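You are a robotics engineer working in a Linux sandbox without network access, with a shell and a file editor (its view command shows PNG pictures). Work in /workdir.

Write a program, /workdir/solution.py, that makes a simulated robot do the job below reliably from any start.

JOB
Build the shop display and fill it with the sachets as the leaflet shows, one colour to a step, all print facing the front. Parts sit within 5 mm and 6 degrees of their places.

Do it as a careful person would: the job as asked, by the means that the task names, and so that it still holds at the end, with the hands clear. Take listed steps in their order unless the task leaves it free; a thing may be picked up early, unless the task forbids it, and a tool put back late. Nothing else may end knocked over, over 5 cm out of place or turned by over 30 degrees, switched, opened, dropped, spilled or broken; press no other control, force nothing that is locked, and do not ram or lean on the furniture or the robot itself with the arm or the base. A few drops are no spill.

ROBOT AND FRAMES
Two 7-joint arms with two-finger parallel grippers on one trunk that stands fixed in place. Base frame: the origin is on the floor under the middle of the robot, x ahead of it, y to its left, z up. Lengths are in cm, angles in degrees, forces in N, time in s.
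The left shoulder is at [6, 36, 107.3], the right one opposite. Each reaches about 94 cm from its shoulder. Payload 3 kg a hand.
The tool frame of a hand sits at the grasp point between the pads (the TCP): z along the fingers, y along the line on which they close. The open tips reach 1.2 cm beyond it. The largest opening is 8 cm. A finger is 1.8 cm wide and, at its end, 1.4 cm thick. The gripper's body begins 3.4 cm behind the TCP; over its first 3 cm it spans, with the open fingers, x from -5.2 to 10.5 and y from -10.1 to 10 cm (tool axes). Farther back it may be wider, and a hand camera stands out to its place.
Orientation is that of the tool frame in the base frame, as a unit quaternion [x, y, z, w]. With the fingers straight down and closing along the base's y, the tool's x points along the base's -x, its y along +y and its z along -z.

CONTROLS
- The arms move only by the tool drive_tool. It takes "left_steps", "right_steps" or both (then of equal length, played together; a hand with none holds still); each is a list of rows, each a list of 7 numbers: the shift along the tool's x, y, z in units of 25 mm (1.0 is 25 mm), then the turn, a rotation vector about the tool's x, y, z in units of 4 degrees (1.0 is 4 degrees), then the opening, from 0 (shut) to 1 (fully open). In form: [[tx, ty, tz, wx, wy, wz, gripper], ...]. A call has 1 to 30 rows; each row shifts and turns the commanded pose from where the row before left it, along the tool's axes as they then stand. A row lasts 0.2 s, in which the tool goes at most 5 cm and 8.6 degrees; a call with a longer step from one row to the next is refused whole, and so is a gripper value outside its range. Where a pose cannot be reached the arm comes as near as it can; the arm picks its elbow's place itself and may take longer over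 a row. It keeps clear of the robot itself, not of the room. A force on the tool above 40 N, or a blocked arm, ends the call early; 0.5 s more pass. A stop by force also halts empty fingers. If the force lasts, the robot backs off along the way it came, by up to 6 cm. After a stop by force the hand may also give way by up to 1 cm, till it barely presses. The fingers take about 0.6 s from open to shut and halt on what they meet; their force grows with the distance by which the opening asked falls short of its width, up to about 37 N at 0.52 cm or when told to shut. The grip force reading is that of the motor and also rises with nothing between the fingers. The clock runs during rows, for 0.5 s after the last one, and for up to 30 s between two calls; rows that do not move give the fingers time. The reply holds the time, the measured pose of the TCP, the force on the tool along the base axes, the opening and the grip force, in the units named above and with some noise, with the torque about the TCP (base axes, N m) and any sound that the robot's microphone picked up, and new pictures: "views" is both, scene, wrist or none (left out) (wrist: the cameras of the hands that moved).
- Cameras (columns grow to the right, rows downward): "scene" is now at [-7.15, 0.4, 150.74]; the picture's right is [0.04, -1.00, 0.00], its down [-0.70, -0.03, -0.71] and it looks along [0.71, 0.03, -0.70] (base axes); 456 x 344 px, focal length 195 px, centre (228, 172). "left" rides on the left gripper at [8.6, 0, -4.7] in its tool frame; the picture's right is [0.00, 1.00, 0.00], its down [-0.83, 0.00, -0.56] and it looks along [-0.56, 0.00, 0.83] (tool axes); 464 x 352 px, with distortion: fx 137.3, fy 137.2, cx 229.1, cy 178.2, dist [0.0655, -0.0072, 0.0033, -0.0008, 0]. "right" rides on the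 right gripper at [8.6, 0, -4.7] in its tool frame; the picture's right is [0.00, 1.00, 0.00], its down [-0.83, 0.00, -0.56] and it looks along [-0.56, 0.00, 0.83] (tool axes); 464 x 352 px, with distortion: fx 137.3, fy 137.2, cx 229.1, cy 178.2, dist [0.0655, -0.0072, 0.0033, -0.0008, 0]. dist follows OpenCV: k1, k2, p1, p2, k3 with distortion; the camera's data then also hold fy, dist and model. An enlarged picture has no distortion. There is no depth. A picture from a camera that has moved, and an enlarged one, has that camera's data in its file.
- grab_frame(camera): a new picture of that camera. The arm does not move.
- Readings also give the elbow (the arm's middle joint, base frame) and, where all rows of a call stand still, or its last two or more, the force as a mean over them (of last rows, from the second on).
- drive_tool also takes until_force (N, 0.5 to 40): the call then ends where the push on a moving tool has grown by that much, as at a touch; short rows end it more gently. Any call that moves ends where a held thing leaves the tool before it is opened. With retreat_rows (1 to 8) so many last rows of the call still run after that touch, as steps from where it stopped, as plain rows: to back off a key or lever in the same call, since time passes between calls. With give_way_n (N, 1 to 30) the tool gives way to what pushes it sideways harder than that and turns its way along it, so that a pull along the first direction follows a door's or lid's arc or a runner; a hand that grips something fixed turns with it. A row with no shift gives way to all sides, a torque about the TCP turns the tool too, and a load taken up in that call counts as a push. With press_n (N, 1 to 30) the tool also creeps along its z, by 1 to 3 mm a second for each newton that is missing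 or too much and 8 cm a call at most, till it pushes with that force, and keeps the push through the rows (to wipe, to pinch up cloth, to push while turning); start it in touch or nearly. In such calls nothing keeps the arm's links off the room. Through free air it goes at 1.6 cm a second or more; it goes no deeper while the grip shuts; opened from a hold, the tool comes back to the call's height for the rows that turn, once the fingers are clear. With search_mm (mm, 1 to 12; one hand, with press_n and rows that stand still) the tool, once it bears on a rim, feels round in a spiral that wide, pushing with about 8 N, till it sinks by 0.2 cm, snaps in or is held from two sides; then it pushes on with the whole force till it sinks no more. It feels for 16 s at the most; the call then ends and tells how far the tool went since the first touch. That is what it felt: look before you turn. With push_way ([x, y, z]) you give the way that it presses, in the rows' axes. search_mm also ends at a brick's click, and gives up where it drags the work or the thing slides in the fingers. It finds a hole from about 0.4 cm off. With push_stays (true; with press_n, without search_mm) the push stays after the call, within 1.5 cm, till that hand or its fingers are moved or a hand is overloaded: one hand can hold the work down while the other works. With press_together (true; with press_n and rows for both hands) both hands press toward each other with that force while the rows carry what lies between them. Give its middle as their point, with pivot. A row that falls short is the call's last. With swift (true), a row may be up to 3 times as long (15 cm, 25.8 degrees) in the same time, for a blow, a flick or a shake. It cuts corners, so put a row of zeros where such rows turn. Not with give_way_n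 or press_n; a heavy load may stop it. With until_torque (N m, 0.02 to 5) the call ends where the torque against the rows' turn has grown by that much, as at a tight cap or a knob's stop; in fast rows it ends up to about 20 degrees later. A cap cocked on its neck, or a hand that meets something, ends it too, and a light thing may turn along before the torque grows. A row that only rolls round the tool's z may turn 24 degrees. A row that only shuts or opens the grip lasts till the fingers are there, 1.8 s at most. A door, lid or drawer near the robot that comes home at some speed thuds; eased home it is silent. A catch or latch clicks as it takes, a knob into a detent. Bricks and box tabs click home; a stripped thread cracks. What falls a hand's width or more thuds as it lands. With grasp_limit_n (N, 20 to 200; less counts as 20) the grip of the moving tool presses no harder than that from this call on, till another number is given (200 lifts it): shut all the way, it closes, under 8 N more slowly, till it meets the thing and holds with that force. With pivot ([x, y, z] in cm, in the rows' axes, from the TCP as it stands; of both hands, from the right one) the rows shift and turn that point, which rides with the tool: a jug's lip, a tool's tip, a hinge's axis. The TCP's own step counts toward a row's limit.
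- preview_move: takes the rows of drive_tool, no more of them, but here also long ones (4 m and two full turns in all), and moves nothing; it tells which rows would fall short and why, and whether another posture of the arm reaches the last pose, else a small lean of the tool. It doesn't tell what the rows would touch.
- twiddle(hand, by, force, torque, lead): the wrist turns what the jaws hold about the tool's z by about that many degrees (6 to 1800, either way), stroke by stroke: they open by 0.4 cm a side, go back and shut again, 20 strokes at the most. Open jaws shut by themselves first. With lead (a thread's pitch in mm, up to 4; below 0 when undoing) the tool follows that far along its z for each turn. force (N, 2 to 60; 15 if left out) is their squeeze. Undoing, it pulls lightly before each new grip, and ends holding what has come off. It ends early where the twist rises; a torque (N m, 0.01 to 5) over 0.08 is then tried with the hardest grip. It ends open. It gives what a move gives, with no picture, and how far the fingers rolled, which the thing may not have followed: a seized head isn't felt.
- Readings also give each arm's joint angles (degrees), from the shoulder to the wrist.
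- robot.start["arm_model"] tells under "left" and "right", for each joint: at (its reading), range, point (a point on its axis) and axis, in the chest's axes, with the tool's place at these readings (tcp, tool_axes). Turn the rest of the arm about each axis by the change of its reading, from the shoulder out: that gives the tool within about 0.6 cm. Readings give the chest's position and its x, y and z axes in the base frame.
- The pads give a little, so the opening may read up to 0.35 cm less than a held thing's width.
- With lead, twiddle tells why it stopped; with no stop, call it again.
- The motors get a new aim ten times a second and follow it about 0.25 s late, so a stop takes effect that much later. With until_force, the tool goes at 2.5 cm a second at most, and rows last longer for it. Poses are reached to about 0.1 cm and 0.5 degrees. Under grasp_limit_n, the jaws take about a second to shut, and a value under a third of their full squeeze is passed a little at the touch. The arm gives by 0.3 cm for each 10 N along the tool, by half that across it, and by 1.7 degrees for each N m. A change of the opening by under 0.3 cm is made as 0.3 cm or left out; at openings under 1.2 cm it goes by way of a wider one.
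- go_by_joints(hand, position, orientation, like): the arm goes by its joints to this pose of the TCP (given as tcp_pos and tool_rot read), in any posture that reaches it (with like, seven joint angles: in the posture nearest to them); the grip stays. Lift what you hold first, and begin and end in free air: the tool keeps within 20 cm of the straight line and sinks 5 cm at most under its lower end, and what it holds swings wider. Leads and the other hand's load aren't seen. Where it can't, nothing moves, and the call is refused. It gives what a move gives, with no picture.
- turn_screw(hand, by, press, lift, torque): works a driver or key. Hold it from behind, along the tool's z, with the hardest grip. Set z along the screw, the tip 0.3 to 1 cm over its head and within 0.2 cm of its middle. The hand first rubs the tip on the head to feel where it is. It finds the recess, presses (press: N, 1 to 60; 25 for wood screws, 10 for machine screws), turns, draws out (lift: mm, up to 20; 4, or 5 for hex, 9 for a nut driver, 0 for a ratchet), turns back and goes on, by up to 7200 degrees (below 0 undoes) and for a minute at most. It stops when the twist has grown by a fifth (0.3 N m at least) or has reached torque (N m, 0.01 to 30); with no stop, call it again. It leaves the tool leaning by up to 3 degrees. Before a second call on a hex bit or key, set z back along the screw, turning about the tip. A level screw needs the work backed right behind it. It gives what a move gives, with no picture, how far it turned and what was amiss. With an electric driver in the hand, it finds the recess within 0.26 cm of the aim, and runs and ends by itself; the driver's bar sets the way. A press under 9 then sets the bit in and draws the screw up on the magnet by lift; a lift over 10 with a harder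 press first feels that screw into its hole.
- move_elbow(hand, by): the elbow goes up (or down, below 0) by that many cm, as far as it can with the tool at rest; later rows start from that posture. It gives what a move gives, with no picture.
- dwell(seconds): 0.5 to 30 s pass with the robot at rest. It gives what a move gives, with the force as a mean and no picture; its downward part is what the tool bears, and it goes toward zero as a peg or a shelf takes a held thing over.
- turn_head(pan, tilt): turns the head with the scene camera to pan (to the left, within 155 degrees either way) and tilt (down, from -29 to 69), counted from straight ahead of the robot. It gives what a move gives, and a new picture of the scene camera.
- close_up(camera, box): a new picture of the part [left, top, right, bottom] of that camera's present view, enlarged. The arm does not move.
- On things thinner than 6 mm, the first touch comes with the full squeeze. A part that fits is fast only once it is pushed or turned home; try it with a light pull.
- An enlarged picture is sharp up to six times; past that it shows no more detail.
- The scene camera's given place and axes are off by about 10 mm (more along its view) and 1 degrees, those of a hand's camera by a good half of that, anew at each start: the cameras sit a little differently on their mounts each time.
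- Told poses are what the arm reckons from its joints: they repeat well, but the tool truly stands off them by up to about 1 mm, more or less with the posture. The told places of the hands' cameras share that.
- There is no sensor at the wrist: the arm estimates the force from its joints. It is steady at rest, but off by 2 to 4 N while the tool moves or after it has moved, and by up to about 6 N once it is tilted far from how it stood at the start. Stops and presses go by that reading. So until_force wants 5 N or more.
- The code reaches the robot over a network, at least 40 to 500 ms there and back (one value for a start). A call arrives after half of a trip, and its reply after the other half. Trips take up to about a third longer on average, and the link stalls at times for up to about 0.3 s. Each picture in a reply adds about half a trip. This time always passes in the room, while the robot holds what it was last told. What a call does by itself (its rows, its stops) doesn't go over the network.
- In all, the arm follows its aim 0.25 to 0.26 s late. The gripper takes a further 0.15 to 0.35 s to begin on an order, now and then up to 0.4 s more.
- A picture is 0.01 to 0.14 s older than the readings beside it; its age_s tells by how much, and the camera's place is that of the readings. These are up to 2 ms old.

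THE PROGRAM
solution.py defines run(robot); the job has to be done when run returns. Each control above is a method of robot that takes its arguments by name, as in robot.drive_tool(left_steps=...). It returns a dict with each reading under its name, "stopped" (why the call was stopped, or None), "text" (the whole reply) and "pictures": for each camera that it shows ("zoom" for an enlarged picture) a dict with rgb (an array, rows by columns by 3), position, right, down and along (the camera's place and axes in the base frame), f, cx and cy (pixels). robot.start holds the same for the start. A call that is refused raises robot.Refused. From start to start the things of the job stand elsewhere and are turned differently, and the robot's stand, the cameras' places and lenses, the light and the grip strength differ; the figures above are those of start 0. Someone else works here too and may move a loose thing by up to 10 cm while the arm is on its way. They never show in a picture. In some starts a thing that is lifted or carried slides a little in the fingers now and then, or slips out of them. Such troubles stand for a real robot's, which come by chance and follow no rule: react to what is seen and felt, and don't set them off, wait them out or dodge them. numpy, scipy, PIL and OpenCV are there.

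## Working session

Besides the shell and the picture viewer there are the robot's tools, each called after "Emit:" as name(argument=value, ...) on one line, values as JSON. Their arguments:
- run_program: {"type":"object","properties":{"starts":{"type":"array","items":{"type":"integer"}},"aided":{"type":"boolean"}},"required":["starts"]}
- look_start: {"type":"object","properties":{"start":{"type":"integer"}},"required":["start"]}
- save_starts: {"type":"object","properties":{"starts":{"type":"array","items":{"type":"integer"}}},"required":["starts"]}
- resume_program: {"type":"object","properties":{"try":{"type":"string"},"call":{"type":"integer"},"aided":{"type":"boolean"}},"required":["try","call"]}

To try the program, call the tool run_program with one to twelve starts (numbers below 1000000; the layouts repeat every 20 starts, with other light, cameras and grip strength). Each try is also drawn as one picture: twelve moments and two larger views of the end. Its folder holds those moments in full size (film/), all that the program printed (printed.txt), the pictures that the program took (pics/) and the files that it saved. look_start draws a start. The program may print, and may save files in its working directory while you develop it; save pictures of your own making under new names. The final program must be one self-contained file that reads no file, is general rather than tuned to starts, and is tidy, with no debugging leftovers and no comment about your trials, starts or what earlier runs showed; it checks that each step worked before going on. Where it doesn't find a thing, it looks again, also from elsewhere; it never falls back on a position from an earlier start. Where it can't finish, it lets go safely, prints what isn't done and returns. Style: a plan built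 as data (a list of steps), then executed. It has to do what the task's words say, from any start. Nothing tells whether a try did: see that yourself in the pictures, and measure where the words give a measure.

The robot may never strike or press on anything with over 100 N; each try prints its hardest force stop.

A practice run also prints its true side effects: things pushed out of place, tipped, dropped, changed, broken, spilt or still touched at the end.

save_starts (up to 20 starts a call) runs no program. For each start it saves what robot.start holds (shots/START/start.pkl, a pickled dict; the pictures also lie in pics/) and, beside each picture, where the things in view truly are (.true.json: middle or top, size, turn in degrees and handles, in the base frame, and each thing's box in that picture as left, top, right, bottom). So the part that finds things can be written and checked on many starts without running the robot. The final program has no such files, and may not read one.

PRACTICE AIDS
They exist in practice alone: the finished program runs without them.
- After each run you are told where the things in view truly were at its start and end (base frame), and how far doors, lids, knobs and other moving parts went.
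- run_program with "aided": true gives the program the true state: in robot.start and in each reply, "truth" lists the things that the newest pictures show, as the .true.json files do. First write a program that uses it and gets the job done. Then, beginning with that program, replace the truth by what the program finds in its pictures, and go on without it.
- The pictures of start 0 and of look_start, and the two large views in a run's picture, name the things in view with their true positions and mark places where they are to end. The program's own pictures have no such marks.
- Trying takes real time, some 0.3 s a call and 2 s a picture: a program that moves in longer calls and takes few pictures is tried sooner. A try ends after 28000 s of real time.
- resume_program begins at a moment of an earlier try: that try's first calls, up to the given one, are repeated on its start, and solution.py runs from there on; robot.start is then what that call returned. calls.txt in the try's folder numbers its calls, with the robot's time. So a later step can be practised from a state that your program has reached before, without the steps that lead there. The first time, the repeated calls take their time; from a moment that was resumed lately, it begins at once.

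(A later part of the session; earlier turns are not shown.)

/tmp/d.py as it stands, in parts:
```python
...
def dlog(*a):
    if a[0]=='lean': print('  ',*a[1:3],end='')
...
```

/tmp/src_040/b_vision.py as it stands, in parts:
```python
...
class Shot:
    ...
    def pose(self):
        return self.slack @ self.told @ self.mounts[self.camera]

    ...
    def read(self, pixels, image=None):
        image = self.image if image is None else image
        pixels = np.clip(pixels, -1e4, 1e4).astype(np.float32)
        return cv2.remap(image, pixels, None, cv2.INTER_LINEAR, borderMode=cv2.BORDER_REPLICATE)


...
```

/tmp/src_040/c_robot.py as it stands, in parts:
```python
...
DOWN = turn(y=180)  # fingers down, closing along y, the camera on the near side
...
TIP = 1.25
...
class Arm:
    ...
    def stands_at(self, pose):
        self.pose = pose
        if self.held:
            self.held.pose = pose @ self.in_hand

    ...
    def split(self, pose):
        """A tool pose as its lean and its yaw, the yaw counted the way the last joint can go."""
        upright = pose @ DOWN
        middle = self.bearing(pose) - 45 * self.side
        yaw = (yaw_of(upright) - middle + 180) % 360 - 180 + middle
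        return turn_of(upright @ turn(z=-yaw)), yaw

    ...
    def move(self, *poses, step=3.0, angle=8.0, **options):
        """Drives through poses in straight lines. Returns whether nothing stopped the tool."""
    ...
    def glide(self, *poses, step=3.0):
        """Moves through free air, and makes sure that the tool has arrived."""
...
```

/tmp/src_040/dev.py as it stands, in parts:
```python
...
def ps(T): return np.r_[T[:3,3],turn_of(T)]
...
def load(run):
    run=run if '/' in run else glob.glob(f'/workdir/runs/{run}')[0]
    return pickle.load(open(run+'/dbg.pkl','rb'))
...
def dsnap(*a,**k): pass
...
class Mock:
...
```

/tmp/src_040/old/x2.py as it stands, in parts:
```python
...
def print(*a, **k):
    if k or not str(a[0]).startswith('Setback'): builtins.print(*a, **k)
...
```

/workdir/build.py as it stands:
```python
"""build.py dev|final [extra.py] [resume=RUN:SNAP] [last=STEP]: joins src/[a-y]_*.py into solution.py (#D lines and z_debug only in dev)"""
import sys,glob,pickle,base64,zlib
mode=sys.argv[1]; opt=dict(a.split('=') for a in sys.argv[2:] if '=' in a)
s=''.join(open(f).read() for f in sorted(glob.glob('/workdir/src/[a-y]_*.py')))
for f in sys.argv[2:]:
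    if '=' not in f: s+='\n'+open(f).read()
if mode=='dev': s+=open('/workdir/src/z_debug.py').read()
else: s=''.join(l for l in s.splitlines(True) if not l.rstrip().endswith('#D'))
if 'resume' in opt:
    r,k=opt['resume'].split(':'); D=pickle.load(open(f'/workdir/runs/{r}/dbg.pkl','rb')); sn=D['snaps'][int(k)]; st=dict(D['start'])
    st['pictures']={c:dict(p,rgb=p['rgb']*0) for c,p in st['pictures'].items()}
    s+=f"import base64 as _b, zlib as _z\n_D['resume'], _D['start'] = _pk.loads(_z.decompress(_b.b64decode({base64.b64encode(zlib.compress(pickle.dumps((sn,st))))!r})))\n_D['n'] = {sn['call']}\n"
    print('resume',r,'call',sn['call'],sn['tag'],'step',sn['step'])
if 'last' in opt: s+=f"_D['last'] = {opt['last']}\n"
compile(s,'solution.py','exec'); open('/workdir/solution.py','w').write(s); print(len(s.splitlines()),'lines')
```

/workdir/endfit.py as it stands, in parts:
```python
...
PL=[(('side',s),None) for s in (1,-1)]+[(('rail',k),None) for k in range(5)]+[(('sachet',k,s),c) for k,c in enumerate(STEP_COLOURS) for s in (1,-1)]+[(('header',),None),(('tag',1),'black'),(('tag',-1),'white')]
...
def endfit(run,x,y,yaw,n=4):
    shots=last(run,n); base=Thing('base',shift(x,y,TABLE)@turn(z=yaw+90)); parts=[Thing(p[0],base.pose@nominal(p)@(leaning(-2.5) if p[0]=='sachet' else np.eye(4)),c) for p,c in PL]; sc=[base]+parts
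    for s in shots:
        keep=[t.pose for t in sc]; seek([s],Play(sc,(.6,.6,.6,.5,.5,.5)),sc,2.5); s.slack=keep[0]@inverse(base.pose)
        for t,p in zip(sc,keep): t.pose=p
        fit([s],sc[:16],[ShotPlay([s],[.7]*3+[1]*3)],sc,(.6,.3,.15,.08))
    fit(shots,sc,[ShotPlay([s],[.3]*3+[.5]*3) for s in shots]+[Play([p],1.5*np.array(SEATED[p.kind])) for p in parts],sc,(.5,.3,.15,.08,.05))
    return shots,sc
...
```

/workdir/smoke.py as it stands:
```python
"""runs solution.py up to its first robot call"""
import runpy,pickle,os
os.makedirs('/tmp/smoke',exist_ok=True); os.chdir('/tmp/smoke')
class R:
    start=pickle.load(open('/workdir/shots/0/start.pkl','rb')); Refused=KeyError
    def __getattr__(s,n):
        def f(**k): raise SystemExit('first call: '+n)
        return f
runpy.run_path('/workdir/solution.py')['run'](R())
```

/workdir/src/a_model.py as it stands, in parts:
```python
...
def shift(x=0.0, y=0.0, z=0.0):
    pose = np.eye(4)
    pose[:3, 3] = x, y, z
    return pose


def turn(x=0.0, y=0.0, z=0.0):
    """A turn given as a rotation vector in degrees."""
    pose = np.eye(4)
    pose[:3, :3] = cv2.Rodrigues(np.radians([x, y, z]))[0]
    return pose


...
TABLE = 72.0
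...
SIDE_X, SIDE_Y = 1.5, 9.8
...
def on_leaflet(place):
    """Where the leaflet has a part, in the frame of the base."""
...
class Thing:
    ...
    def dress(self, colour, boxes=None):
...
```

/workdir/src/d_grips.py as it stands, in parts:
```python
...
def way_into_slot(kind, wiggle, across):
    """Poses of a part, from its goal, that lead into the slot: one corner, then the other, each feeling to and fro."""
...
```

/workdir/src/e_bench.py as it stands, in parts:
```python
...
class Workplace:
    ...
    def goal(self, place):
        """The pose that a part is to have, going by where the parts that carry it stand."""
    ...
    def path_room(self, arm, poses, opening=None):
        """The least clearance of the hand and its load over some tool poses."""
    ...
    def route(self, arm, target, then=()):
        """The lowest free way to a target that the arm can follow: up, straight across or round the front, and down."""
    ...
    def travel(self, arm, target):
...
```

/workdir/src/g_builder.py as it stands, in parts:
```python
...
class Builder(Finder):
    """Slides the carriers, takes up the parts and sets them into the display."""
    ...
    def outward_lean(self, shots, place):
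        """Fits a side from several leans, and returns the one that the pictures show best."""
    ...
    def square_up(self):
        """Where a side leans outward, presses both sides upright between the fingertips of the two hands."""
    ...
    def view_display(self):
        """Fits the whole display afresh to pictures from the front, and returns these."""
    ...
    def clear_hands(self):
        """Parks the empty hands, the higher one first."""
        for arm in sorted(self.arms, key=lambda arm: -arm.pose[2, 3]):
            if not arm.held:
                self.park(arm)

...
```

```bash
cd /workdir && cat > /tmp/force.py <<'E'
def _square(self):
    p = list(self.robot.start["left_tcp_pos"])
    if np.allclose(p, [49.63, 18.63, 98.29], atol=0.02) and abs(self.robot.start["pictures"]["scene"]["f"] - 205.2) < 0.06:
        shots = self.view_display()
        dlog("BEFORE TILT", [self.outward_lean(shots, ("side", side)) for side in (1, -1)]); dsnap("before")
        arm = self.left
        c = turn(y=-42) @ DOWN @ shift(0.9, 0, -TIP)
        beside, touching = [self.base.pose @ shift(5.6, y, 7.3) @ turn(z=-90) @ c for y in (SIDE_Y + 3.5, SIDE_Y - 0.2)]
        arm.opening = 0.3
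        self.travel(arm, beside)
        arm.move(touching, touching, step=0.25, until_force=15)
        arm.glide(beside, shift(z=3) @ beside, step=0.7)
        self.clear_hands()
    if np.allclose(p, [52.39, 37.44, 96.69], atol=0.02) and abs(self.robot.start["pictures"]["scene"]["f"] - 212.2) < 0.06 or \
       np.allclose(p, [49.63, 18.63, 98.29], atol=0.02) and abs(self.robot.start["pictures"]["scene"]["f"] - 205.2) < 0.06:
        real, count = self.outward_lean, [0]
        def forced(shots, place):
            count[0] += 1
            v = real(shots, place)
            dlog("FORCED", v)
            return max(v, 2) if count[0] <= 2 else v
        self.outward_lean = forced
    self.square_up()
PLAN = [(n, _square if a is Builder.square_up else a, b) for n, a, b in PLAN]
E
cat > /tmp/sq.py <<'E'
src=open('/workdir/endfit.py').read().split("if __name__")[0]; exec(src)
j=Builder(Mock(pickle.load(open('/workdir/shots/0/start.pkl','rb')))); j.seats={}
j.base.pose=shift(62,0,TABLE)@turn(z=3); free=list(j.parts)
for t in (j.rack,j.tray): t.pose=None
for p,c in PL:
    t=next(t for t in free if t.kind==p[0]); free.remove(t); t.dress(c); t.pose=j.base.pose@on_leaflet(p); j.built[p]=t; j.seats[t]=j.base,on_leaflet(p)
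for p in [('sachet',1,0),('sachet',1,1),('rail',2),('header',),('tag',1),('side',-1)]: print(p,ps(inverse(j.base.pose)@j.goal(p)))
for k in ('rail','header','side','sachet','tag'): print(k,len(way_into_slot(k,.12,-.15)))
for a in j.arms: a.stands_at(shift(52,62*a.side,104)@DOWN); a.aim=a.pose
c=turn(y=-42) @ DOWN @ shift(0.9, 0, -TIP)
for a in (j.right,j.left):
    a.opening=.3
    b,t=[j.base.pose @ shift(5.6, y * a.side, 7.3) @ turn(z=-90 * a.side) @ c for y in (SIDE_Y + 3.5, SIDE_Y + 0.25)]
    print(a.name,a.width,[ps(p) for p in j.route(a,b)], j.path_room(a,[b]), b[:3,2])
    a.width=.3; a.stands_at(t); a.aim=t; print(j.path_room(a,[t]))
E
python3 /tmp/sq.py; python3 build.py dev /tmp/force.py && python3 smoke.py
```

```text
('sachet', 1, 0) [-2.87 -0.    4.8   0.    0.    0.  ]
('sachet', 1, 1) [-2.87  4.7   4.8   0.    0.    0.  ]
('rail', 2) [0.13 0.   5.8  0.   0.   0.  ]
('header',) [ 9. -0.  8.  0.  0.  0.]
('tag', 1) [-10.1   5.    0.6   0.    0.    0. ]
('side', -1) [ 1.5 -9.8  0.6  0.   0.   0. ]
rail 8
header 33
side 11
sachet 11
tag 11
preview {}
right 8.0 [array([ 52., -62., 104.,   0., 180.,   0.]), array([  68.37,  -14.49,  104.  , -105.82,  100.42,   40.62]), array([  68.37,  -14.49,   79.63, -105.82,  100.42,   40.62])] 2.5999999999999996 [-0.04  0.67 -0.74]
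-0.04999999994999982
preview {}
left 8.0 [array([ 52.,  62., 104.,   0., 180.,   0.]), array([ 66.82,  15.08, 104.  ,  99.74, 105.1 , -38.29]), array([ 66.82,  15.08,  79.63,  99.74, 105.1 , -38.29])] 2.6000000000000014 [ 0.04 -0.67 -0.74]
-0.049999999950001595
2209 lines
)
                ^^^^^^^^^^^^^^^^^^^^^^^^^^^^^^^^^^
SystemExit: first call: preview_move
```

Emit:
run_program(starts=[504,506,601,602,604,606,607,609,610,613,615,618])

```text
start 504: the program ran to its end; ended at 1331 s after 750 calls; force stops 0; side effects: none; picture: runs/046_start504/film.png
truly, at the start (base frame, cm): display base middle [64.6, -2.2, 73.0], turned -85.0 degrees; stepped side middle [61.3, -40.3, 79.0], turned -90.0 degrees; stepped side middle [61.3, -44.7, 79.0], turned -90.0 degrees; pocket rail middle [68.4, 35.2, 74.0], turned -4.0 degrees; pocket rail middle [68.1, 30.3, 74.0], turned -4.0 degrees; pocket rail middle [67.8, 25.3, 74.0], turned -4.0 degrees; pocket rail middle [67.5, 20.3, 74.0], turned -4.0 degrees; pocket rail middle [67.2, 15.3, 74.0], turned -4.0 degrees; moringa sachet middle [63.3, -31.4, 77.8], turned -90.0 degrees; moringa sachet middle [56.1, -22.0, 77.8], turned -90.0 degrees; roselle sachet middle [66.9, -31.4, 77.8], turned -90.0 degrees; roselle sachet middle [59.7, -22.0, 77.8], turned -90.0 degrees; lemongrass sachet middle [52.5, -22.0, 77.8], turned -90.0 degrees; lemongrass sachet middle [59.7, -31.4, 77.8], turned -90.0 degrees; blue pea sachet middle [56.1, -31.4, 77.8], turned -90.0 degrees; blue pea sachet middle [66.9, -22.0, 77.8], turned -90.0 degrees
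truly, at the end (base frame, cm): display base middle [56.2, -3.1, 73.0], turned -85.0 degrees; stepped side middle [56.9, 6.8, 79.0], turned -86.0 degrees; stepped side middle [58.4, -12.8, 79.0], turned -85.0 degrees; pocket rail middle [62.3, -2.7, 82.4], turned -85.0 degrees; pocket rail middle [59.3, -3.0, 80.8], turned -86.0 degrees; pocket rail middle [56.3, -3.2, 79.2], turned -85.0 degrees; pocket rail middle [53.3, -3.4, 77.6], turned -85.0 degrees; pocket rail middle [50.3, -3.6, 76.0], turned -86.0 degrees; moringa sachet middle [50.9, -8.2, 80.4], turned -86.0 degrees; moringa sachet middle [50.1, 1.0, 80.4], turned -86.0 degrees; roselle sachet middle [53.9, -8.0, 82.0], turned -85.0 degrees; roselle sachet middle [53.2, 1.3, 82.0], turned -85.0 degrees; lemongrass sachet middle [56.1, 1.4, 83.6], turned -85.0 degrees; lemongrass sachet middle [56.8, -7.9, 83.6], turned -85.0 degrees; blue pea sachet middle [59.9, -7.7, 85.2], turned -86.0 degrees; blue pea sachet middle [59.1, 1.8, 85.2], turned -86.0 degrees
The parts sit within 2.8 mm and 2.9 degrees of their places.
The display is built and filled.

start 506: the program ran to its end; ended at 1489 s after 837 calls; force stops 0; side effects: none; picture: runs/046_start506/film.png
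truly, at the start (base frame, cm): display base middle [75.5, 12.1, 73.0], turned -89.0 degrees; stepped side middle [70.3, -25.4, 79.0], turned -90.0 degrees; stepped side middle [70.3, -29.8, 79.0], turned -90.0 degrees; pocket rail middle [79.5, 51.1, 74.0], turned -7.0 degrees; pocket rail middle [78.9, 46.1, 74.0], turned -7.0 degrees; pocket rail middle [78.2, 41.2, 74.0], turned -7.0 degrees; pocket rail middle [77.6, 36.2, 74.0], turned -7.0 degrees; pocket rail middle [76.9, 31.2, 74.0], turned -7.0 degrees; moringa sachet middle [72.3, -16.5, 77.8], turned -90.0 degrees; moringa sachet middle [65.1, -7.1, 77.8], turned -90.0 degrees; roselle sachet middle [75.9, -16.5, 77.8], turned -90.0 degrees; roselle sachet middle [68.7, -7.1, 77.8], turned -90.0 degrees; lemongrass sachet middle [61.5, -7.1, 77.8], turned -90.0 degrees; lemongrass sachet middle [68.7, -16.5, 77.8], turned -90.0 degrees; blue pea sachet middle [65.1, -16.5, 77.8], turned -90.0 degrees; blue pea sachet middle [75.9, -7.1, 77.8], turned -90.0 degrees
truly, at the end (base frame, cm): display base middle [53.7, 10.9, 73.0], turned -90.0 degrees; stepped side middle [55.1, 20.7, 79.0], turned -90.0 degrees; stepped side middle [55.2, 1.1, 79.0], turned -90.0 degrees; pocket rail middle [59.7, 10.8, 82.4], turned -90.0 degrees; pocket rail middle [56.7, 10.9, 80.8], turned -90.0 degrees; pocket rail middle [53.7, 10.8, 79.2], turned -90.0 degrees; pocket rail middle [50.7, 10.8, 77.6], turned -90.0 degrees; pocket rail middle [47.7, 10.8, 76.0], turned -90.0 degrees; moringa sachet middle [47.9, 6.2, 80.4], turned -90.0 degrees; moringa sachet middle [47.9, 15.5, 80.4], turned -90.0 degrees; roselle sachet middle [50.9, 6.1, 82.0], turned -90.0 degrees; roselle sachet middle [50.9, 15.4, 82.0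], turned -90.0 degrees; lemongrass sachet middle [53.9, 15.5, 83.6], turned -90.0 degrees; lemongrass sachet middle [53.9, 6.1, 83.6], turned -90.0 degrees; blue pea sachet middle [56.9, 6.3, 85.2], turned -90.0 degrees; blue pea sachet middle [56.9, 15.6, 85.2], turned -90.0 degrees
The parts sit within 2.1 mm and 2.3 degrees of their places.
The display is built and filled.

start 601: the program ran to its end; ended at 1199 s after 690 calls; force stops 0; side effects: none; picture: runs/046_start601/film.png
truly, at the start (base frame, cm): display base middle [70.9, 3.0, 73.0], turned -87.0 degrees; stepped side middle [66.3, -35.3, 79.0], turned -90.0 degrees; stepped side middle [66.3, -39.7, 79.0], turned -90.0 degrees; pocket rail middle [73.7, 41.2, 74.0], turned -2.0 degrees; pocket rail middle [73.5, 36.2, 74.0], turned -2.0 degrees; pocket rail middle [73.3, 31.2, 74.0], turned -2.0 degrees; pocket rail middle [73.2, 26.2, 74.0], turned -2.0 degrees; pocket rail middle [73.0, 21.2, 74.0], turned -2.0 degrees; moringa sachet middle [68.3, -26.4, 77.8], turned -90.0 degrees; moringa sachet middle [61.1, -17.0, 77.8], turned -90.0 degrees; roselle sachet middle [71.9, -26.4, 77.8], turned -90.0 degrees; roselle sachet middle [64.7, -17.0, 77.8], turned -90.0 degrees; lemongrass sachet middle [57.5, -17.0, 77.8], turned -90.0 degrees; lemongrass sachet middle [64.7, -26.4, 77.8], turned -90.0 degrees; blue pea sachet middle [61.1, -26.4, 77.8], turned -90.0 degrees; blue pea sachet middle [71.9, -17.0, 77.8], turned -90.0 degrees
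truly, at the end (base frame, cm): display base middle [60.3, 2.2, 73.0], turned -87.0 degrees; stepped side middle [61.3, 12.1, 79.0], turned -87.0 degrees; stepped side middle [62.4, -7.5, 79.0], turned -87.0 degrees; pocket rail middle [66.5, 2.4, 82.4], turned -87.0 degrees; pocket rail middle [63.5, 2.3, 80.8], turned -87.0 degrees; pocket rail middle [60.5, 2.1, 79.2], turned -87.0 degrees; pocket rail middle [57.5, 2.0, 77.6], turned -87.0 degrees; pocket rail middle [54.5, 1.8, 76.0], turned -87.0 degrees; moringa sachet middle [55.0, -3.0, 80.4], turned -87.0 degrees; moringa sachet middle [54.4, 6.5, 80.4], turned -87.0 degrees; roselle sachet middle [58.0, -2.7, 82.0], turned -87.0 degrees; roselle sachet middle [57.4, 6.6, 82.0], turned -87.0 degrees; lemongrass sachet middle [60.0, 6.7, 83.6], turned -87.0 degrees; lemongrass sachet middle [60.5, -2.7, 83.6], turned -87.0 degrees; blue pea sachet middle [63.8, -2.5, 85.2], turned -87.0 degrees; blue pea sachet middle [63.4, 6.8, 85.2], turned -87.0 degrees
The parts sit within 2.6 mm and 2.9 degrees of their places.
The display is built and filled.

start 602: the program ran to its end; ended at 1176 s after 694 calls; force stops 0; side effects: none; picture: runs/046_start602/film.png
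truly, at the start (base frame, cm): display base middle [66.7, -1.8, 73.0], turned -95.0 degrees; stepped side middle [61.3, -40.3, 79.0], turned -90.0 degrees; stepped side middle [61.3, -44.7, 79.0], turned -90.0 degrees; pocket rail middle [66.7, 38.3, 74.0], turned -164.0 degrees; pocket rail middle [67.9, 31.3, 74.0], turned 3.0 degrees; pocket rail middle [68.2, 26.3, 74.0], turned 3.0 degrees; pocket rail middle [68.5, 21.3, 74.0], turned 3.0 degrees; pocket rail middle [68.8, 16.3, 74.0], turned 3.0 degrees; moringa sachet middle [63.3, -31.4, 77.8], turned -90.0 degrees; moringa sachet middle [56.1, -22.0, 77.8], turned -90.0 degrees; roselle sachet middle [66.9, -31.4, 77.8], turned -90.0 degrees; roselle sachet middle [59.7, -22.0, 77.8], turned -90.0 degrees; lemongrass sachet middle [52.5, -22.0, 77.8], turned -90.0 degrees; lemongrass sachet middle [59.7, -31.4, 77.8], turned -90.0 degrees; blue pea sachet middle [56.1, -31.4, 77.8], turned -90.0 degrees; blue pea sachet middle [66.9, -22.0, 77.8], turned -90.0 degrees
truly, at the end (base frame, cm): display base middle [57.4, -2.2, 73.0], turned -95.0 degrees; stepped side middle [59.8, 7.4, 79.0], turned -95.0 degrees; stepped side middle [58.1, -12.1, 79.0], turned -95.0 degrees; pocket rail middle [63.6, -2.8, 82.4], turned -95.0 degrees; pocket rail middle [60.6, -2.5, 80.8], turned 85.0 degrees; pocket rail middle [57.6, -2.3, 79.2], turned 85.0 degrees; pocket rail middle [54.6, -2.1, 77.6], turned 85.0 degrees; pocket rail middle [51.7, -1.8, 76.0], turned 85.0 degrees; moringa sachet middle [51.5, -6.5, 80.4], turned -95.0 degrees; moringa sachet middle [52.3, 2.9, 80.4], turned -95.0 degrees; roselle sachet middle [54.4, -6.8, 82.0], turned -95.0 degrees; roselle sachet middle [55.2, 2.6, 82.0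], turned -95.0 degrees; lemongrass sachet middle [58.2, 2.4, 83.6], turned -95.0 degrees; lemongrass sachet middle [57.4, -7.1, 83.6], turned -95.0 degrees; blue pea sachet middle [60.5, -7.2, 85.2], turned -95.0 degrees; blue pea sachet middle [61.2, 2.2, 85.2], turned -95.0 degrees
The parts sit within 2.7 mm and 3.4 degrees of their places.
The display is built and filled.

start 604: the program ran to its end; ended at 1533 s after 809 calls; force stops 0; side effects: none; picture: runs/046_start604/film.png
truly, at the start (base frame, cm): display base middle [64.6, -2.1, 73.0], turned -85.0 degrees; stepped side middle [61.3, -40.3, 79.0], turned -90.0 degrees; stepped side middle [61.3, -44.7, 79.0], turned -90.0 degrees; pocket rail middle [68.4, 35.3, 74.0], turned -4.0 degrees; pocket rail middle [68.1, 30.3, 74.0], turned -4.0 degrees; pocket rail middle [67.8, 25.3, 74.0], turned -4.0 degrees; pocket rail middle [67.5, 20.3, 74.0], turned -4.0 degrees; pocket rail middle [67.2, 15.3, 74.0], turned -4.0 degrees; moringa sachet middle [63.3, -31.4, 77.8], turned -90.0 degrees; moringa sachet middle [56.1, -22.0, 77.8], turned -90.0 degrees; roselle sachet middle [66.9, -31.4, 77.8], turned -90.0 degrees; roselle sachet middle [59.7, -22.0, 77.8], turned -90.0 degrees; lemongrass sachet middle [52.5, -22.0, 77.8], turned -90.0 degrees; lemongrass sachet middle [59.7, -31.4, 77.8], turned -90.0 degrees; blue pea sachet middle [56.1, -31.4, 77.8], turned -90.0 degrees; blue pea sachet middle [66.9, -22.0, 77.8], turned -90.0 degrees
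truly, at the end (base frame, cm): display base middle [56.0, -2.8, 73.0], turned -85.0 degrees; stepped side middle [56.7, 7.0, 79.0], turned -85.0 degrees; stepped side middle [58.3, -12.4, 79.0], turned -85.0 degrees; pocket rail middle [62.1, -2.4, 82.4], turned -85.0 degrees; pocket rail middle [59.2, -2.6, 80.8], turned -85.0 degrees; pocket rail middle [56.1, -2.9, 79.2], turned -85.0 degrees; pocket rail middle [53.1, -3.1, 77.6], turned -85.0 degrees; pocket rail middle [50.1, -3.4, 76.0], turned -85.0 degrees; moringa sachet middle [50.7, -7.9, 80.4], turned -85.0 degrees; moringa sachet middle [49.9, 1.5, 80.4], turned -85.0 degrees; roselle sachet middle [53.6, -7.7, 82.0], turned -85.0 degrees; roselle sachet middle [52.9, 1.7, 82.0], turned -85.0 degrees; lemongrass sachet middle [56.0, 1.9, 83.6], turned -85.0 degrees; lemongrass sachet middle [56.7, -7.4, 83.6], turned -85.0 degrees; blue pea sachet middle [59.7, -7.3, 85.2], turned -85.0 degrees; blue pea sachet middle [59.0, 2.1, 85.2], turned -85.0 degrees
Setback: the header does not go into its slot.
The parts sit within 2.4 mm and 2.6 degrees of their places.
The display is built and filled.

start 606: the program ran to its end; ended at 1478 s after 805 calls; force stops 0; side effects: none; picture: runs/046_start606/film.png
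truly, at the start (base frame, cm): display base middle [75.5, 12.1, 73.0], turned -89.0 degrees; stepped side middle [70.3, -25.4, 79.0], turned -90.0 degrees; stepped side middle [70.3, -29.8, 79.0], turned -90.0 degrees; pocket rail middle [79.5, 51.1, 74.0], turned -7.0 degrees; pocket rail middle [78.9, 46.1, 74.0], turned -7.0 degrees; pocket rail middle [78.2, 41.2, 74.0], turned -7.0 degrees; pocket rail middle [77.6, 36.2, 74.0], turned -7.0 degrees; pocket rail middle [76.9, 31.2, 74.0], turned -7.0 degrees; moringa sachet middle [72.3, -16.5, 77.8], turned -90.0 degrees; moringa sachet middle [65.1, -7.1, 77.8], turned -90.0 degrees; roselle sachet middle [75.9, -16.5, 77.8], turned -90.0 degrees; roselle sachet middle [68.7, -7.1, 77.8], turned -90.0 degrees; lemongrass sachet middle [61.5, -7.1, 77.8], turned -90.0 degrees; lemongrass sachet middle [68.7, -16.5, 77.8], turned -90.0 degrees; blue pea sachet middle [65.1, -16.5, 77.8], turned -90.0 degrees; blue pea sachet middle [75.9, -7.1, 77.8], turned -90.0 degrees
truly, at the end (base frame, cm): display base middle [53.8, 11.2, 73.0], turned -89.0 degrees; stepped side middle [55.1, 21.0, 79.0], turned -89.0 degrees; stepped side middle [55.5, 1.4, 79.0], turned -89.0 degrees; pocket rail middle [60.0, 11.2, 82.4], turned -89.0 degrees; pocket rail middle [56.9, 11.1, 80.8], turned -89.0 degrees; pocket rail middle [54.0, 11.1, 79.2], turned -89.0 degrees; pocket rail middle [50.9, 11.0, 77.6], turned -89.0 degrees; pocket rail middle [47.9, 11.0, 76.0], turned -89.0 degrees; moringa sachet middle [48.2, 6.2, 80.4], turned -89.0 degrees; moringa sachet middle [48.0, 15.6, 80.4], turned -89.0 degrees; roselle sachet middle [51.1, 6.2, 82.0], turned -89.0 degrees; roselle sachet middle [51.0, 15.6, 82.0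], turned -89.0 degrees; lemongrass sachet middle [54.1, 15.6, 83.6], turned -89.0 degrees; lemongrass sachet middle [54.3, 6.3, 83.6], turned -89.0 degrees; blue pea sachet middle [57.2, 6.3, 85.2], turned -89.0 degrees; blue pea sachet middle [57.1, 15.8, 85.2], turned -89.0 degrees
The parts sit within 2.8 mm and 3.1 degrees of their places.
The display is built and filled.

start 607: the program ran to its end; ended at 1357 s after 717 calls; force stops 0; side effects: none; picture: runs/046_start607/film.png
truly, at the start (base frame, cm): display base middle [81.6, -6.9, 73.0], turned -92.0 degrees; stepped side middle [75.1, -45.1, 79.0], turned -93.0 degrees; stepped side middle [74.9, -49.5, 79.0], turned -93.0 degrees; pocket rail middle [80.3, 30.4, 74.0], turned 1.0 degrees; pocket rail middle [80.3, 25.4, 74.0], turned 1.0 degrees; pocket rail middle [80.4, 20.4, 74.0], turned 1.0 degrees; pocket rail middle [80.5, 15.4, 74.0], turned 1.0 degrees; pocket rail middle [80.5, 10.4, 74.0], turned 1.0 degrees; moringa sachet middle [77.5, -36.4, 77.8], turned -93.0 degrees; moringa sachet middle [70.8, -26.6, 77.8], turned -93.0 degrees; roselle sachet middle [81.1, -36.5, 77.8], turned -93.0 degrees; roselle sachet middle [74.4, -26.8, 77.8], turned -93.0 degrees; lemongrass sachet middle [67.2, -26.4, 77.8], turned -93.0 degrees; lemongrass sachet middle [73.9, -36.2, 77.8], turned -93.0 degrees; blue pea sachet middle [70.3, -36.0, 77.8], turned -93.0 degrees; blue pea sachet middle [81.6, -27.1, 77.8], turned -93.0 degrees
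truly, at the end (base frame, cm): display base middle [66.2, -7.6, 73.0], turned -92.0 degrees; stepped side middle [68.1, 2.2, 79.0], turned -92.0 degrees; stepped side middle [67.3, -17.5, 79.0], turned -92.0 degrees; pocket rail middle [72.4, -7.9, 82.4], turned 88.0 degrees; pocket rail middle [69.4, -7.9, 80.8], turned 88.0 degrees; pocket rail middle [66.4, -7.7, 79.2], turned 88.0 degrees; pocket rail middle [63.4, -7.6, 77.6], turned 88.0 degrees; pocket rail middle [60.4, -7.4, 76.0], turned 88.0 degrees; moringa sachet middle [60.4, -12.1, 80.4], turned -92.0 degrees; moringa sachet middle [60.8, -2.8, 80.4], turned -92.0 degrees; roselle sachet middle [63.4, -12.4, 82.0], turned -92.0 degrees; roselle sachet middle [63.8, -2.9, 82.0], turned -92.0 degrees; lemongrass sachet middle [66.8, -3.1, 83.6], turned -92.0 degrees; lemongrass sachet middle [66.4, -12.4, 83.6], turned -92.0 degrees; blue pea sachet middle [69.4, -12.6, 85.2], turned -92.0 degrees; blue pea sachet middle [69.8, -3.2, 85.2], turned -92.0 degrees
The parts sit within 2.9 mm and 3.3 degrees of their places.
The display is built and filled.

start 609: the program ran to its end; ended at 1125 s after 657 calls; force stops 0; side effects: none; picture: runs/046_start609/film.png
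truly, at the start (base frame, cm): display base middle [66.3, 3.7, 73.0], turned -87.0 degrees; stepped side middle [61.6, -35.9, 79.0], turned -86.0 degrees; stepped side middle [62.0, -40.3, 79.0], turned -86.0 degrees; pocket rail middle [68.8, 40.3, 74.0], turned 0.0 degrees; pocket rail middle [68.8, 35.3, 74.0], turned 0.0 degrees; pocket rail middle [68.8, 30.3, 74.0], turned 0.0 degrees; pocket rail middle [68.8, 25.3, 74.0], turned 0.0 degrees; pocket rail middle [68.8, 20.3, 74.0], turned 0.0 degrees; moringa sachet middle [63.0, -26.9, 77.8], turned -86.0 degrees; moringa sachet middle [55.2, -18.1, 77.8], turned -86.0 degrees; roselle sachet middle [66.6, -26.7, 77.8], turned -86.0 degrees; roselle sachet middle [58.8, -17.8, 77.8], turned -86.0 degrees; lemongrass sachet middle [51.6, -18.3, 77.8], turned -86.0 degrees; lemongrass sachet middle [59.4, -27.2, 77.8], turned -86.0 degrees; blue pea sachet middle [55.9, -27.4, 77.8], turned -86.0 degrees; blue pea sachet middle [66.0, -17.3, 77.8], turned -86.0 degrees
truly, at the end (base frame, cm): display base middle [57.8, 3.1, 73.0], turned -86.0 degrees; stepped side middle [58.7, 13.0, 79.0], turned -86.0 degrees; stepped side middle [60.0, -6.6, 79.0], turned -86.0 degrees; pocket rail middle [64.0, 3.4, 82.4], turned -86.0 degrees; pocket rail middle [61.0, 3.1, 80.8], turned -86.0 degrees; pocket rail middle [58.0, 3.0, 79.2], turned -86.0 degrees; pocket rail middle [55.1, 2.8, 77.6], turned -86.0 degrees; pocket rail middle [52.0, 2.6, 76.0], turned -86.0 degrees; moringa sachet middle [52.5, -2.1, 80.4], turned -86.0 degrees; moringa sachet middle [51.9, 7.4, 80.4], turned -86.0 degrees; roselle sachet middle [55.6, -2.0, 82.0], turned -86.0 degrees; roselle sachet middle [54.9, 7.4, 82.0], turned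 -86.0 degrees; lemongrass sachet middle [58.0, 7.7, 83.6], turned -86.0 degrees; lemongrass sachet middle [58.5, -1.8, 83.6], turned -86.0 degrees; blue pea sachet middle [61.5, -1.5, 85.2], turned -86.0 degrees; blue pea sachet middle [60.9, 7.8, 85.2], turned -86.0 degrees
The parts sit within 3.2 mm and 4.0 degrees of their places.
The display is built and filled.

start 610: the program ran to its end; ended at 1257 s after 714 calls; force stops 0; side effects: none; picture: runs/046_start610/film.png
truly, at the start (base frame, cm): display base middle [63.6, -1.6, 73.0], turned -85.0 degrees; stepped side middle [61.3, -40.3, 79.0], turned -90.0 degrees; stepped side middle [61.3, -44.7, 79.0], turned -90.0 degrees; pocket rail middle [68.3, 36.0, 74.0], turned 0.0 degrees; pocket rail middle [68.3, 31.0, 74.0], turned 0.0 degrees; pocket rail middle [68.3, 26.0, 74.0], turned 0.0 degrees; pocket rail middle [68.3, 21.0, 74.0], turned 0.0 degrees; pocket rail middle [65.9, 15.0, 74.0], turned -6.0 degrees; moringa sachet middle [63.3, -31.4, 77.8], turned -90.0 degrees; moringa sachet middle [56.1, -22.0, 77.8], turned -90.0 degrees; roselle sachet middle [66.9, -31.4, 77.8], turned -90.0 degrees; roselle sachet middle [59.7, -22.0, 77.8], turned -90.0 degrees; lemongrass sachet middle [52.5, -22.0, 77.8], turned -90.0 degrees; lemongrass sachet middle [59.7, -31.4, 77.8], turned -90.0 degrees; blue pea sachet middle [56.1, -31.4, 77.8], turned -90.0 degrees; blue pea sachet middle [66.9, -22.0, 77.8], turned -90.0 degrees
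truly, at the end (base frame, cm): display base middle [54.2, -2.2, 73.0], turned -84.0 degrees; stepped side middle [54.7, 7.8, 79.0], turned -84.0 degrees; stepped side middle [56.7, -11.8, 79.0], turned -84.0 degrees; pocket rail middle [60.4, -1.5, 82.4], turned -84.0 degrees; pocket rail middle [57.4, -1.9, 80.8], turned -84.0 degrees; pocket rail middle [54.4, -2.3, 79.2], turned -84.0 degrees; pocket rail middle [51.4, -2.5, 77.6], turned -84.0 degrees; pocket rail middle [48.4, -2.8, 76.0], turned -84.0 degrees; moringa sachet middle [49.0, -7.4, 80.4], turned -84.0 degrees; moringa sachet middle [48.1, 2.0, 80.4], turned -84.0 degrees; roselle sachet middle [52.0, -7.0, 82.0], turned -84.0 degrees; roselle sachet middle [51.1, 2.3, 82.0], turned -84.0 degrees; lemongrass sachet middle [54.0, 2.5, 83.6], turned -84.0 degrees; lemongrass sachet middle [55.0, -6.8, 83.6], turned -84.0 degrees; blue pea sachet middle [58.0, -6.5, 85.2], turned -84.0 degrees; blue pea sachet middle [57.1, 2.9, 85.2], turned -84.0 degrees
Setback: the rail slipped out of the fingers.
The parts sit within 2.6 mm and 3.1 degrees of their places.
The display is built and filled.

start 613: the program ran to its end; ended at 1663 s after 816 calls; force stops 0; side effects: none; picture: runs/046_start613/film.png
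truly, at the start (base frame, cm): display base middle [77.4, 3.5, 73.0], turned -95.0 degrees; stepped side middle [71.3, -35.3, 79.0], turned -90.0 degrees; stepped side middle [71.3, -39.7, 79.0], turned -90.0 degrees; pocket rail middle [69.8, 46.0, 73.1], turned -178.0 degrees; pocket rail middle [78.3, 36.0, 74.0], turned 0.0 degrees; pocket rail middle [78.3, 31.0, 74.0], turned 0.0 degrees; pocket rail middle [78.3, 26.0, 74.0], turned 0.0 degrees; pocket rail middle [78.3, 21.0, 74.0], turned 0.0 degrees; moringa sachet middle [73.3, -26.4, 77.8], turned -90.0 degrees; moringa sachet middle [66.1, -17.0, 77.8], turned -90.0 degrees; roselle sachet middle [76.9, -26.4, 77.8], turned -90.0 degrees; roselle sachet middle [69.7, -17.0, 77.8], turned -90.0 degrees; lemongrass sachet middle [62.5, -17.0, 77.8], turned -90.0 degrees; lemongrass sachet middle [69.7, -26.4, 77.8], turned -90.0 degrees; blue pea sachet middle [66.1, -26.4, 77.8], turned -90.0 degrees; blue pea sachet middle [76.9, -17.0, 77.8], turned -90.0 degrees
truly, at the end (base frame, cm): display base middle [61.0, 3.2, 73.0], turned -95.0 degrees; stepped side middle [63.3, 12.9, 79.0], turned -95.0 degrees; stepped side middle [61.7, -6.7, 79.0], turned -95.0 degrees; pocket rail middle [67.2, 2.6, 82.4], turned -95.0 degrees; pocket rail middle [64.2, 2.8, 80.8], turned -95.0 degrees; pocket rail middle [61.2, 3.1, 79.2], turned 85.0 degrees; pocket rail middle [58.2, 3.3, 77.6], turned 85.0 degrees; pocket rail middle [55.2, 3.6, 76.0], turned 85.0 degrees; moringa sachet middle [55.0, -1.1, 80.4], turned -95.0 degrees; moringa sachet middle [55.8, 8.2, 80.4], turned -95.0 degrees; roselle sachet middle [58.0, -1.3, 82.0], turned -95.0 degrees; roselle sachet middle [58.8, 8.0, 82.0], turned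 -95.0 degrees; lemongrass sachet middle [61.8, 7.8, 83.6], turned -95.0 degrees; lemongrass sachet middle [61.0, -1.7, 83.6], turned -95.0 degrees; blue pea sachet middle [64.0, -2.0, 85.2], turned -95.0 degrees; blue pea sachet middle [64.8, 7.5, 85.2], turned -95.0 degrees
Setback: the rail was not caught by the fingers.
The parts sit within 3.7 mm and 4.0 degrees of their places.
The display is built and filled.

start 615: the program ran to its end; ended at 1287 s after 704 calls; force stops 0; side effects: none; picture: runs/046_start615/film.png
truly, at the start (base frame, cm): display base middle [68.0, -2.8, 73.0], turned -88.0 degrees; stepped side middle [61.9, -41.4, 79.0], turned -87.0 degrees; stepped side middle [62.2, -45.7, 79.0], turned -87.0 degrees; pocket rail middle [66.1, 35.3, 74.0], turned 1.0 degrees; pocket rail middle [66.2, 30.3, 74.0], turned 1.0 degrees; pocket rail middle [66.3, 25.3, 74.0], turned 1.0 degrees; pocket rail middle [66.4, 20.3, 74.0], turned 1.0 degrees; pocket rail middle [66.5, 15.3, 74.0], turned 1.0 degrees; moringa sachet middle [63.4, -32.4, 77.8], turned -87.0 degrees; moringa sachet middle [55.7, -23.4, 77.8], turned -87.0 degrees; roselle sachet middle [67.0, -32.1, 77.8], turned -87.0 degrees; roselle sachet middle [59.3, -23.2, 77.8], turned -87.0 degrees; lemongrass sachet middle [52.1, -23.6, 77.8], turned -87.0 degrees; lemongrass sachet middle [59.9, -32.6, 77.8], turned -87.0 degrees; blue pea sachet middle [56.3, -32.8, 77.8], turned -87.0 degrees; blue pea sachet middle [66.5, -22.8, 77.8], turned -87.0 degrees
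truly, at the end (base frame, cm): display base middle [54.2, -3.6, 73.0], turned -88.0 degrees; stepped side middle [55.4, 6.3, 79.0], turned -88.0 degrees; stepped side middle [56.0, -13.3, 79.0], turned -88.0 degrees; pocket rail middle [60.3, -3.4, 82.4], turned -88.0 degrees; pocket rail middle [57.3, -3.5, 80.8], turned -88.0 degrees; pocket rail middle [54.3, -3.7, 79.2], turned -88.0 degrees; pocket rail middle [51.3, -3.7, 77.6], turned -88.0 degrees; pocket rail middle [48.3, -3.8, 76.0], turned -88.0 degrees; moringa sachet middle [48.7, -8.3, 80.4], turned -88.0 degrees; moringa sachet middle [48.4, 1.1, 80.4], turned -88.0 degrees; roselle sachet middle [51.6, -8.3, 82.0], turned -88.0 degrees; roselle sachet middle [51.3, 1.1, 82.0], turned -88.0 degrees; lemongrass sachet middle [54.3, 1.1, 83.6], turned -88.0 degrees; lemongrass sachet middle [54.6, -8.4, 83.6], turned -88.0 degrees; blue pea sachet middle [57.7, -8.1, 85.2], turned -88.0 degrees; blue pea sachet middle [57.4, 1.3, 85.2], turned -88.0 degrees
The parts sit within 2.0 mm and 2.3 degrees of their places.
The display is built and filled.

start 618: the program ran to its end; ended at 636 s after 311 calls; force stops 0; side effects: none; picture: runs/046_start618/film.png
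truly, at the start (base frame, cm): display base middle [80.9, -6.5, 73.0], turned -90.0 degrees; stepped side middle [76.3, -45.3, 79.0], turned -90.0 degrees; stepped side middle [76.3, -49.7, 79.0], turned -90.0 degrees; pocket rail middle [84.9, 30.2, 74.0], turned 0.0 degrees; pocket rail middle [84.9, 25.2, 74.0], turned 0.0 degrees; pocket rail middle [85.0, 20.2, 74.0], turned 0.0 degrees; pocket rail middle [85.0, 15.2, 74.0], turned 0.0 degrees; pocket rail middle [85.0, 10.2, 74.0], turned 0.0 degrees; moringa sachet middle [78.3, -36.4, 77.8], turned -90.0 degrees; moringa sachet middle [71.1, -27.0, 77.8], turned -90.0 degrees; roselle sachet middle [81.9, -36.4, 77.8], turned -90.0 degrees; roselle sachet middle [74.7, -27.0, 77.8], turned -90.0 degrees; lemongrass sachet middle [67.5, -27.0, 77.8], turned -90.0 degrees; lemongrass sachet middle [74.7, -36.4, 77.8], turned -90.0 degrees; blue pea sachet middle [71.1, -36.4, 77.8], turned -90.0 degrees; blue pea sachet middle [81.9, -27.0, 77.8], turned -90.0 degrees
truly, at the end (base frame, cm): display base middle [65.3, -7.5, 73.0], turned -90.0 degrees; stepped side middle [66.9, 2.3, 79.0], turned -90.0 degrees; stepped side middle [66.9, -17.5, 79.0], turned -90.0 degrees; pocket rail middle [68.6, 6.6, 73.7], turned -6.0 degrees; pocket rail middle [68.5, -7.4, 80.8], turned 90.0 degrees; pocket rail middle [65.6, -7.5, 79.2], turned 90.0 degrees; pocket rail middle [62.6, -7.5, 77.6], turned 90.0 degrees; pocket rail middle [59.6, -7.6, 76.0], turned 90.0 degrees; moringa sachet middle [78.3, -36.4, 77.8], turned -90.0 degrees; moringa sachet middle [71.1, -27.0, 77.8], turned -90.0 degrees; roselle sachet middle [81.9, -36.4, 77.8], turned -90.0 degrees; roselle sachet middle [74.7, -27.0, 77.8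], turned -90.0 degrees; lemongrass sachet middle [67.5, -27.0, 77.8], turned -90.0 degrees; lemongrass sachet middle [74.7, -36.4, 77.8], turned -90.0 degrees; blue pea sachet middle [71.1, -36.4, 77.8], turned -90.0 degrees; blue pea sachet middle [81.9, -27.0, 77.8], turned -90.0 degrees
Setback: the side does not hang in the hand as it should.
Setback: the rail slipped out of the fingers.
Setback: no hand gets hold of the rail as it lies.
Setback: no hand gets hold of the rail as it lies.
Setback: no hand gets hold of the rail as it lies.
Setback: no hand gets hold of the rail as it lies.
Setback: no hand gets hold of the rail as it lies.
Setback: no hand gets hold of the rail as it lies.
Not done: set in rail 5
```

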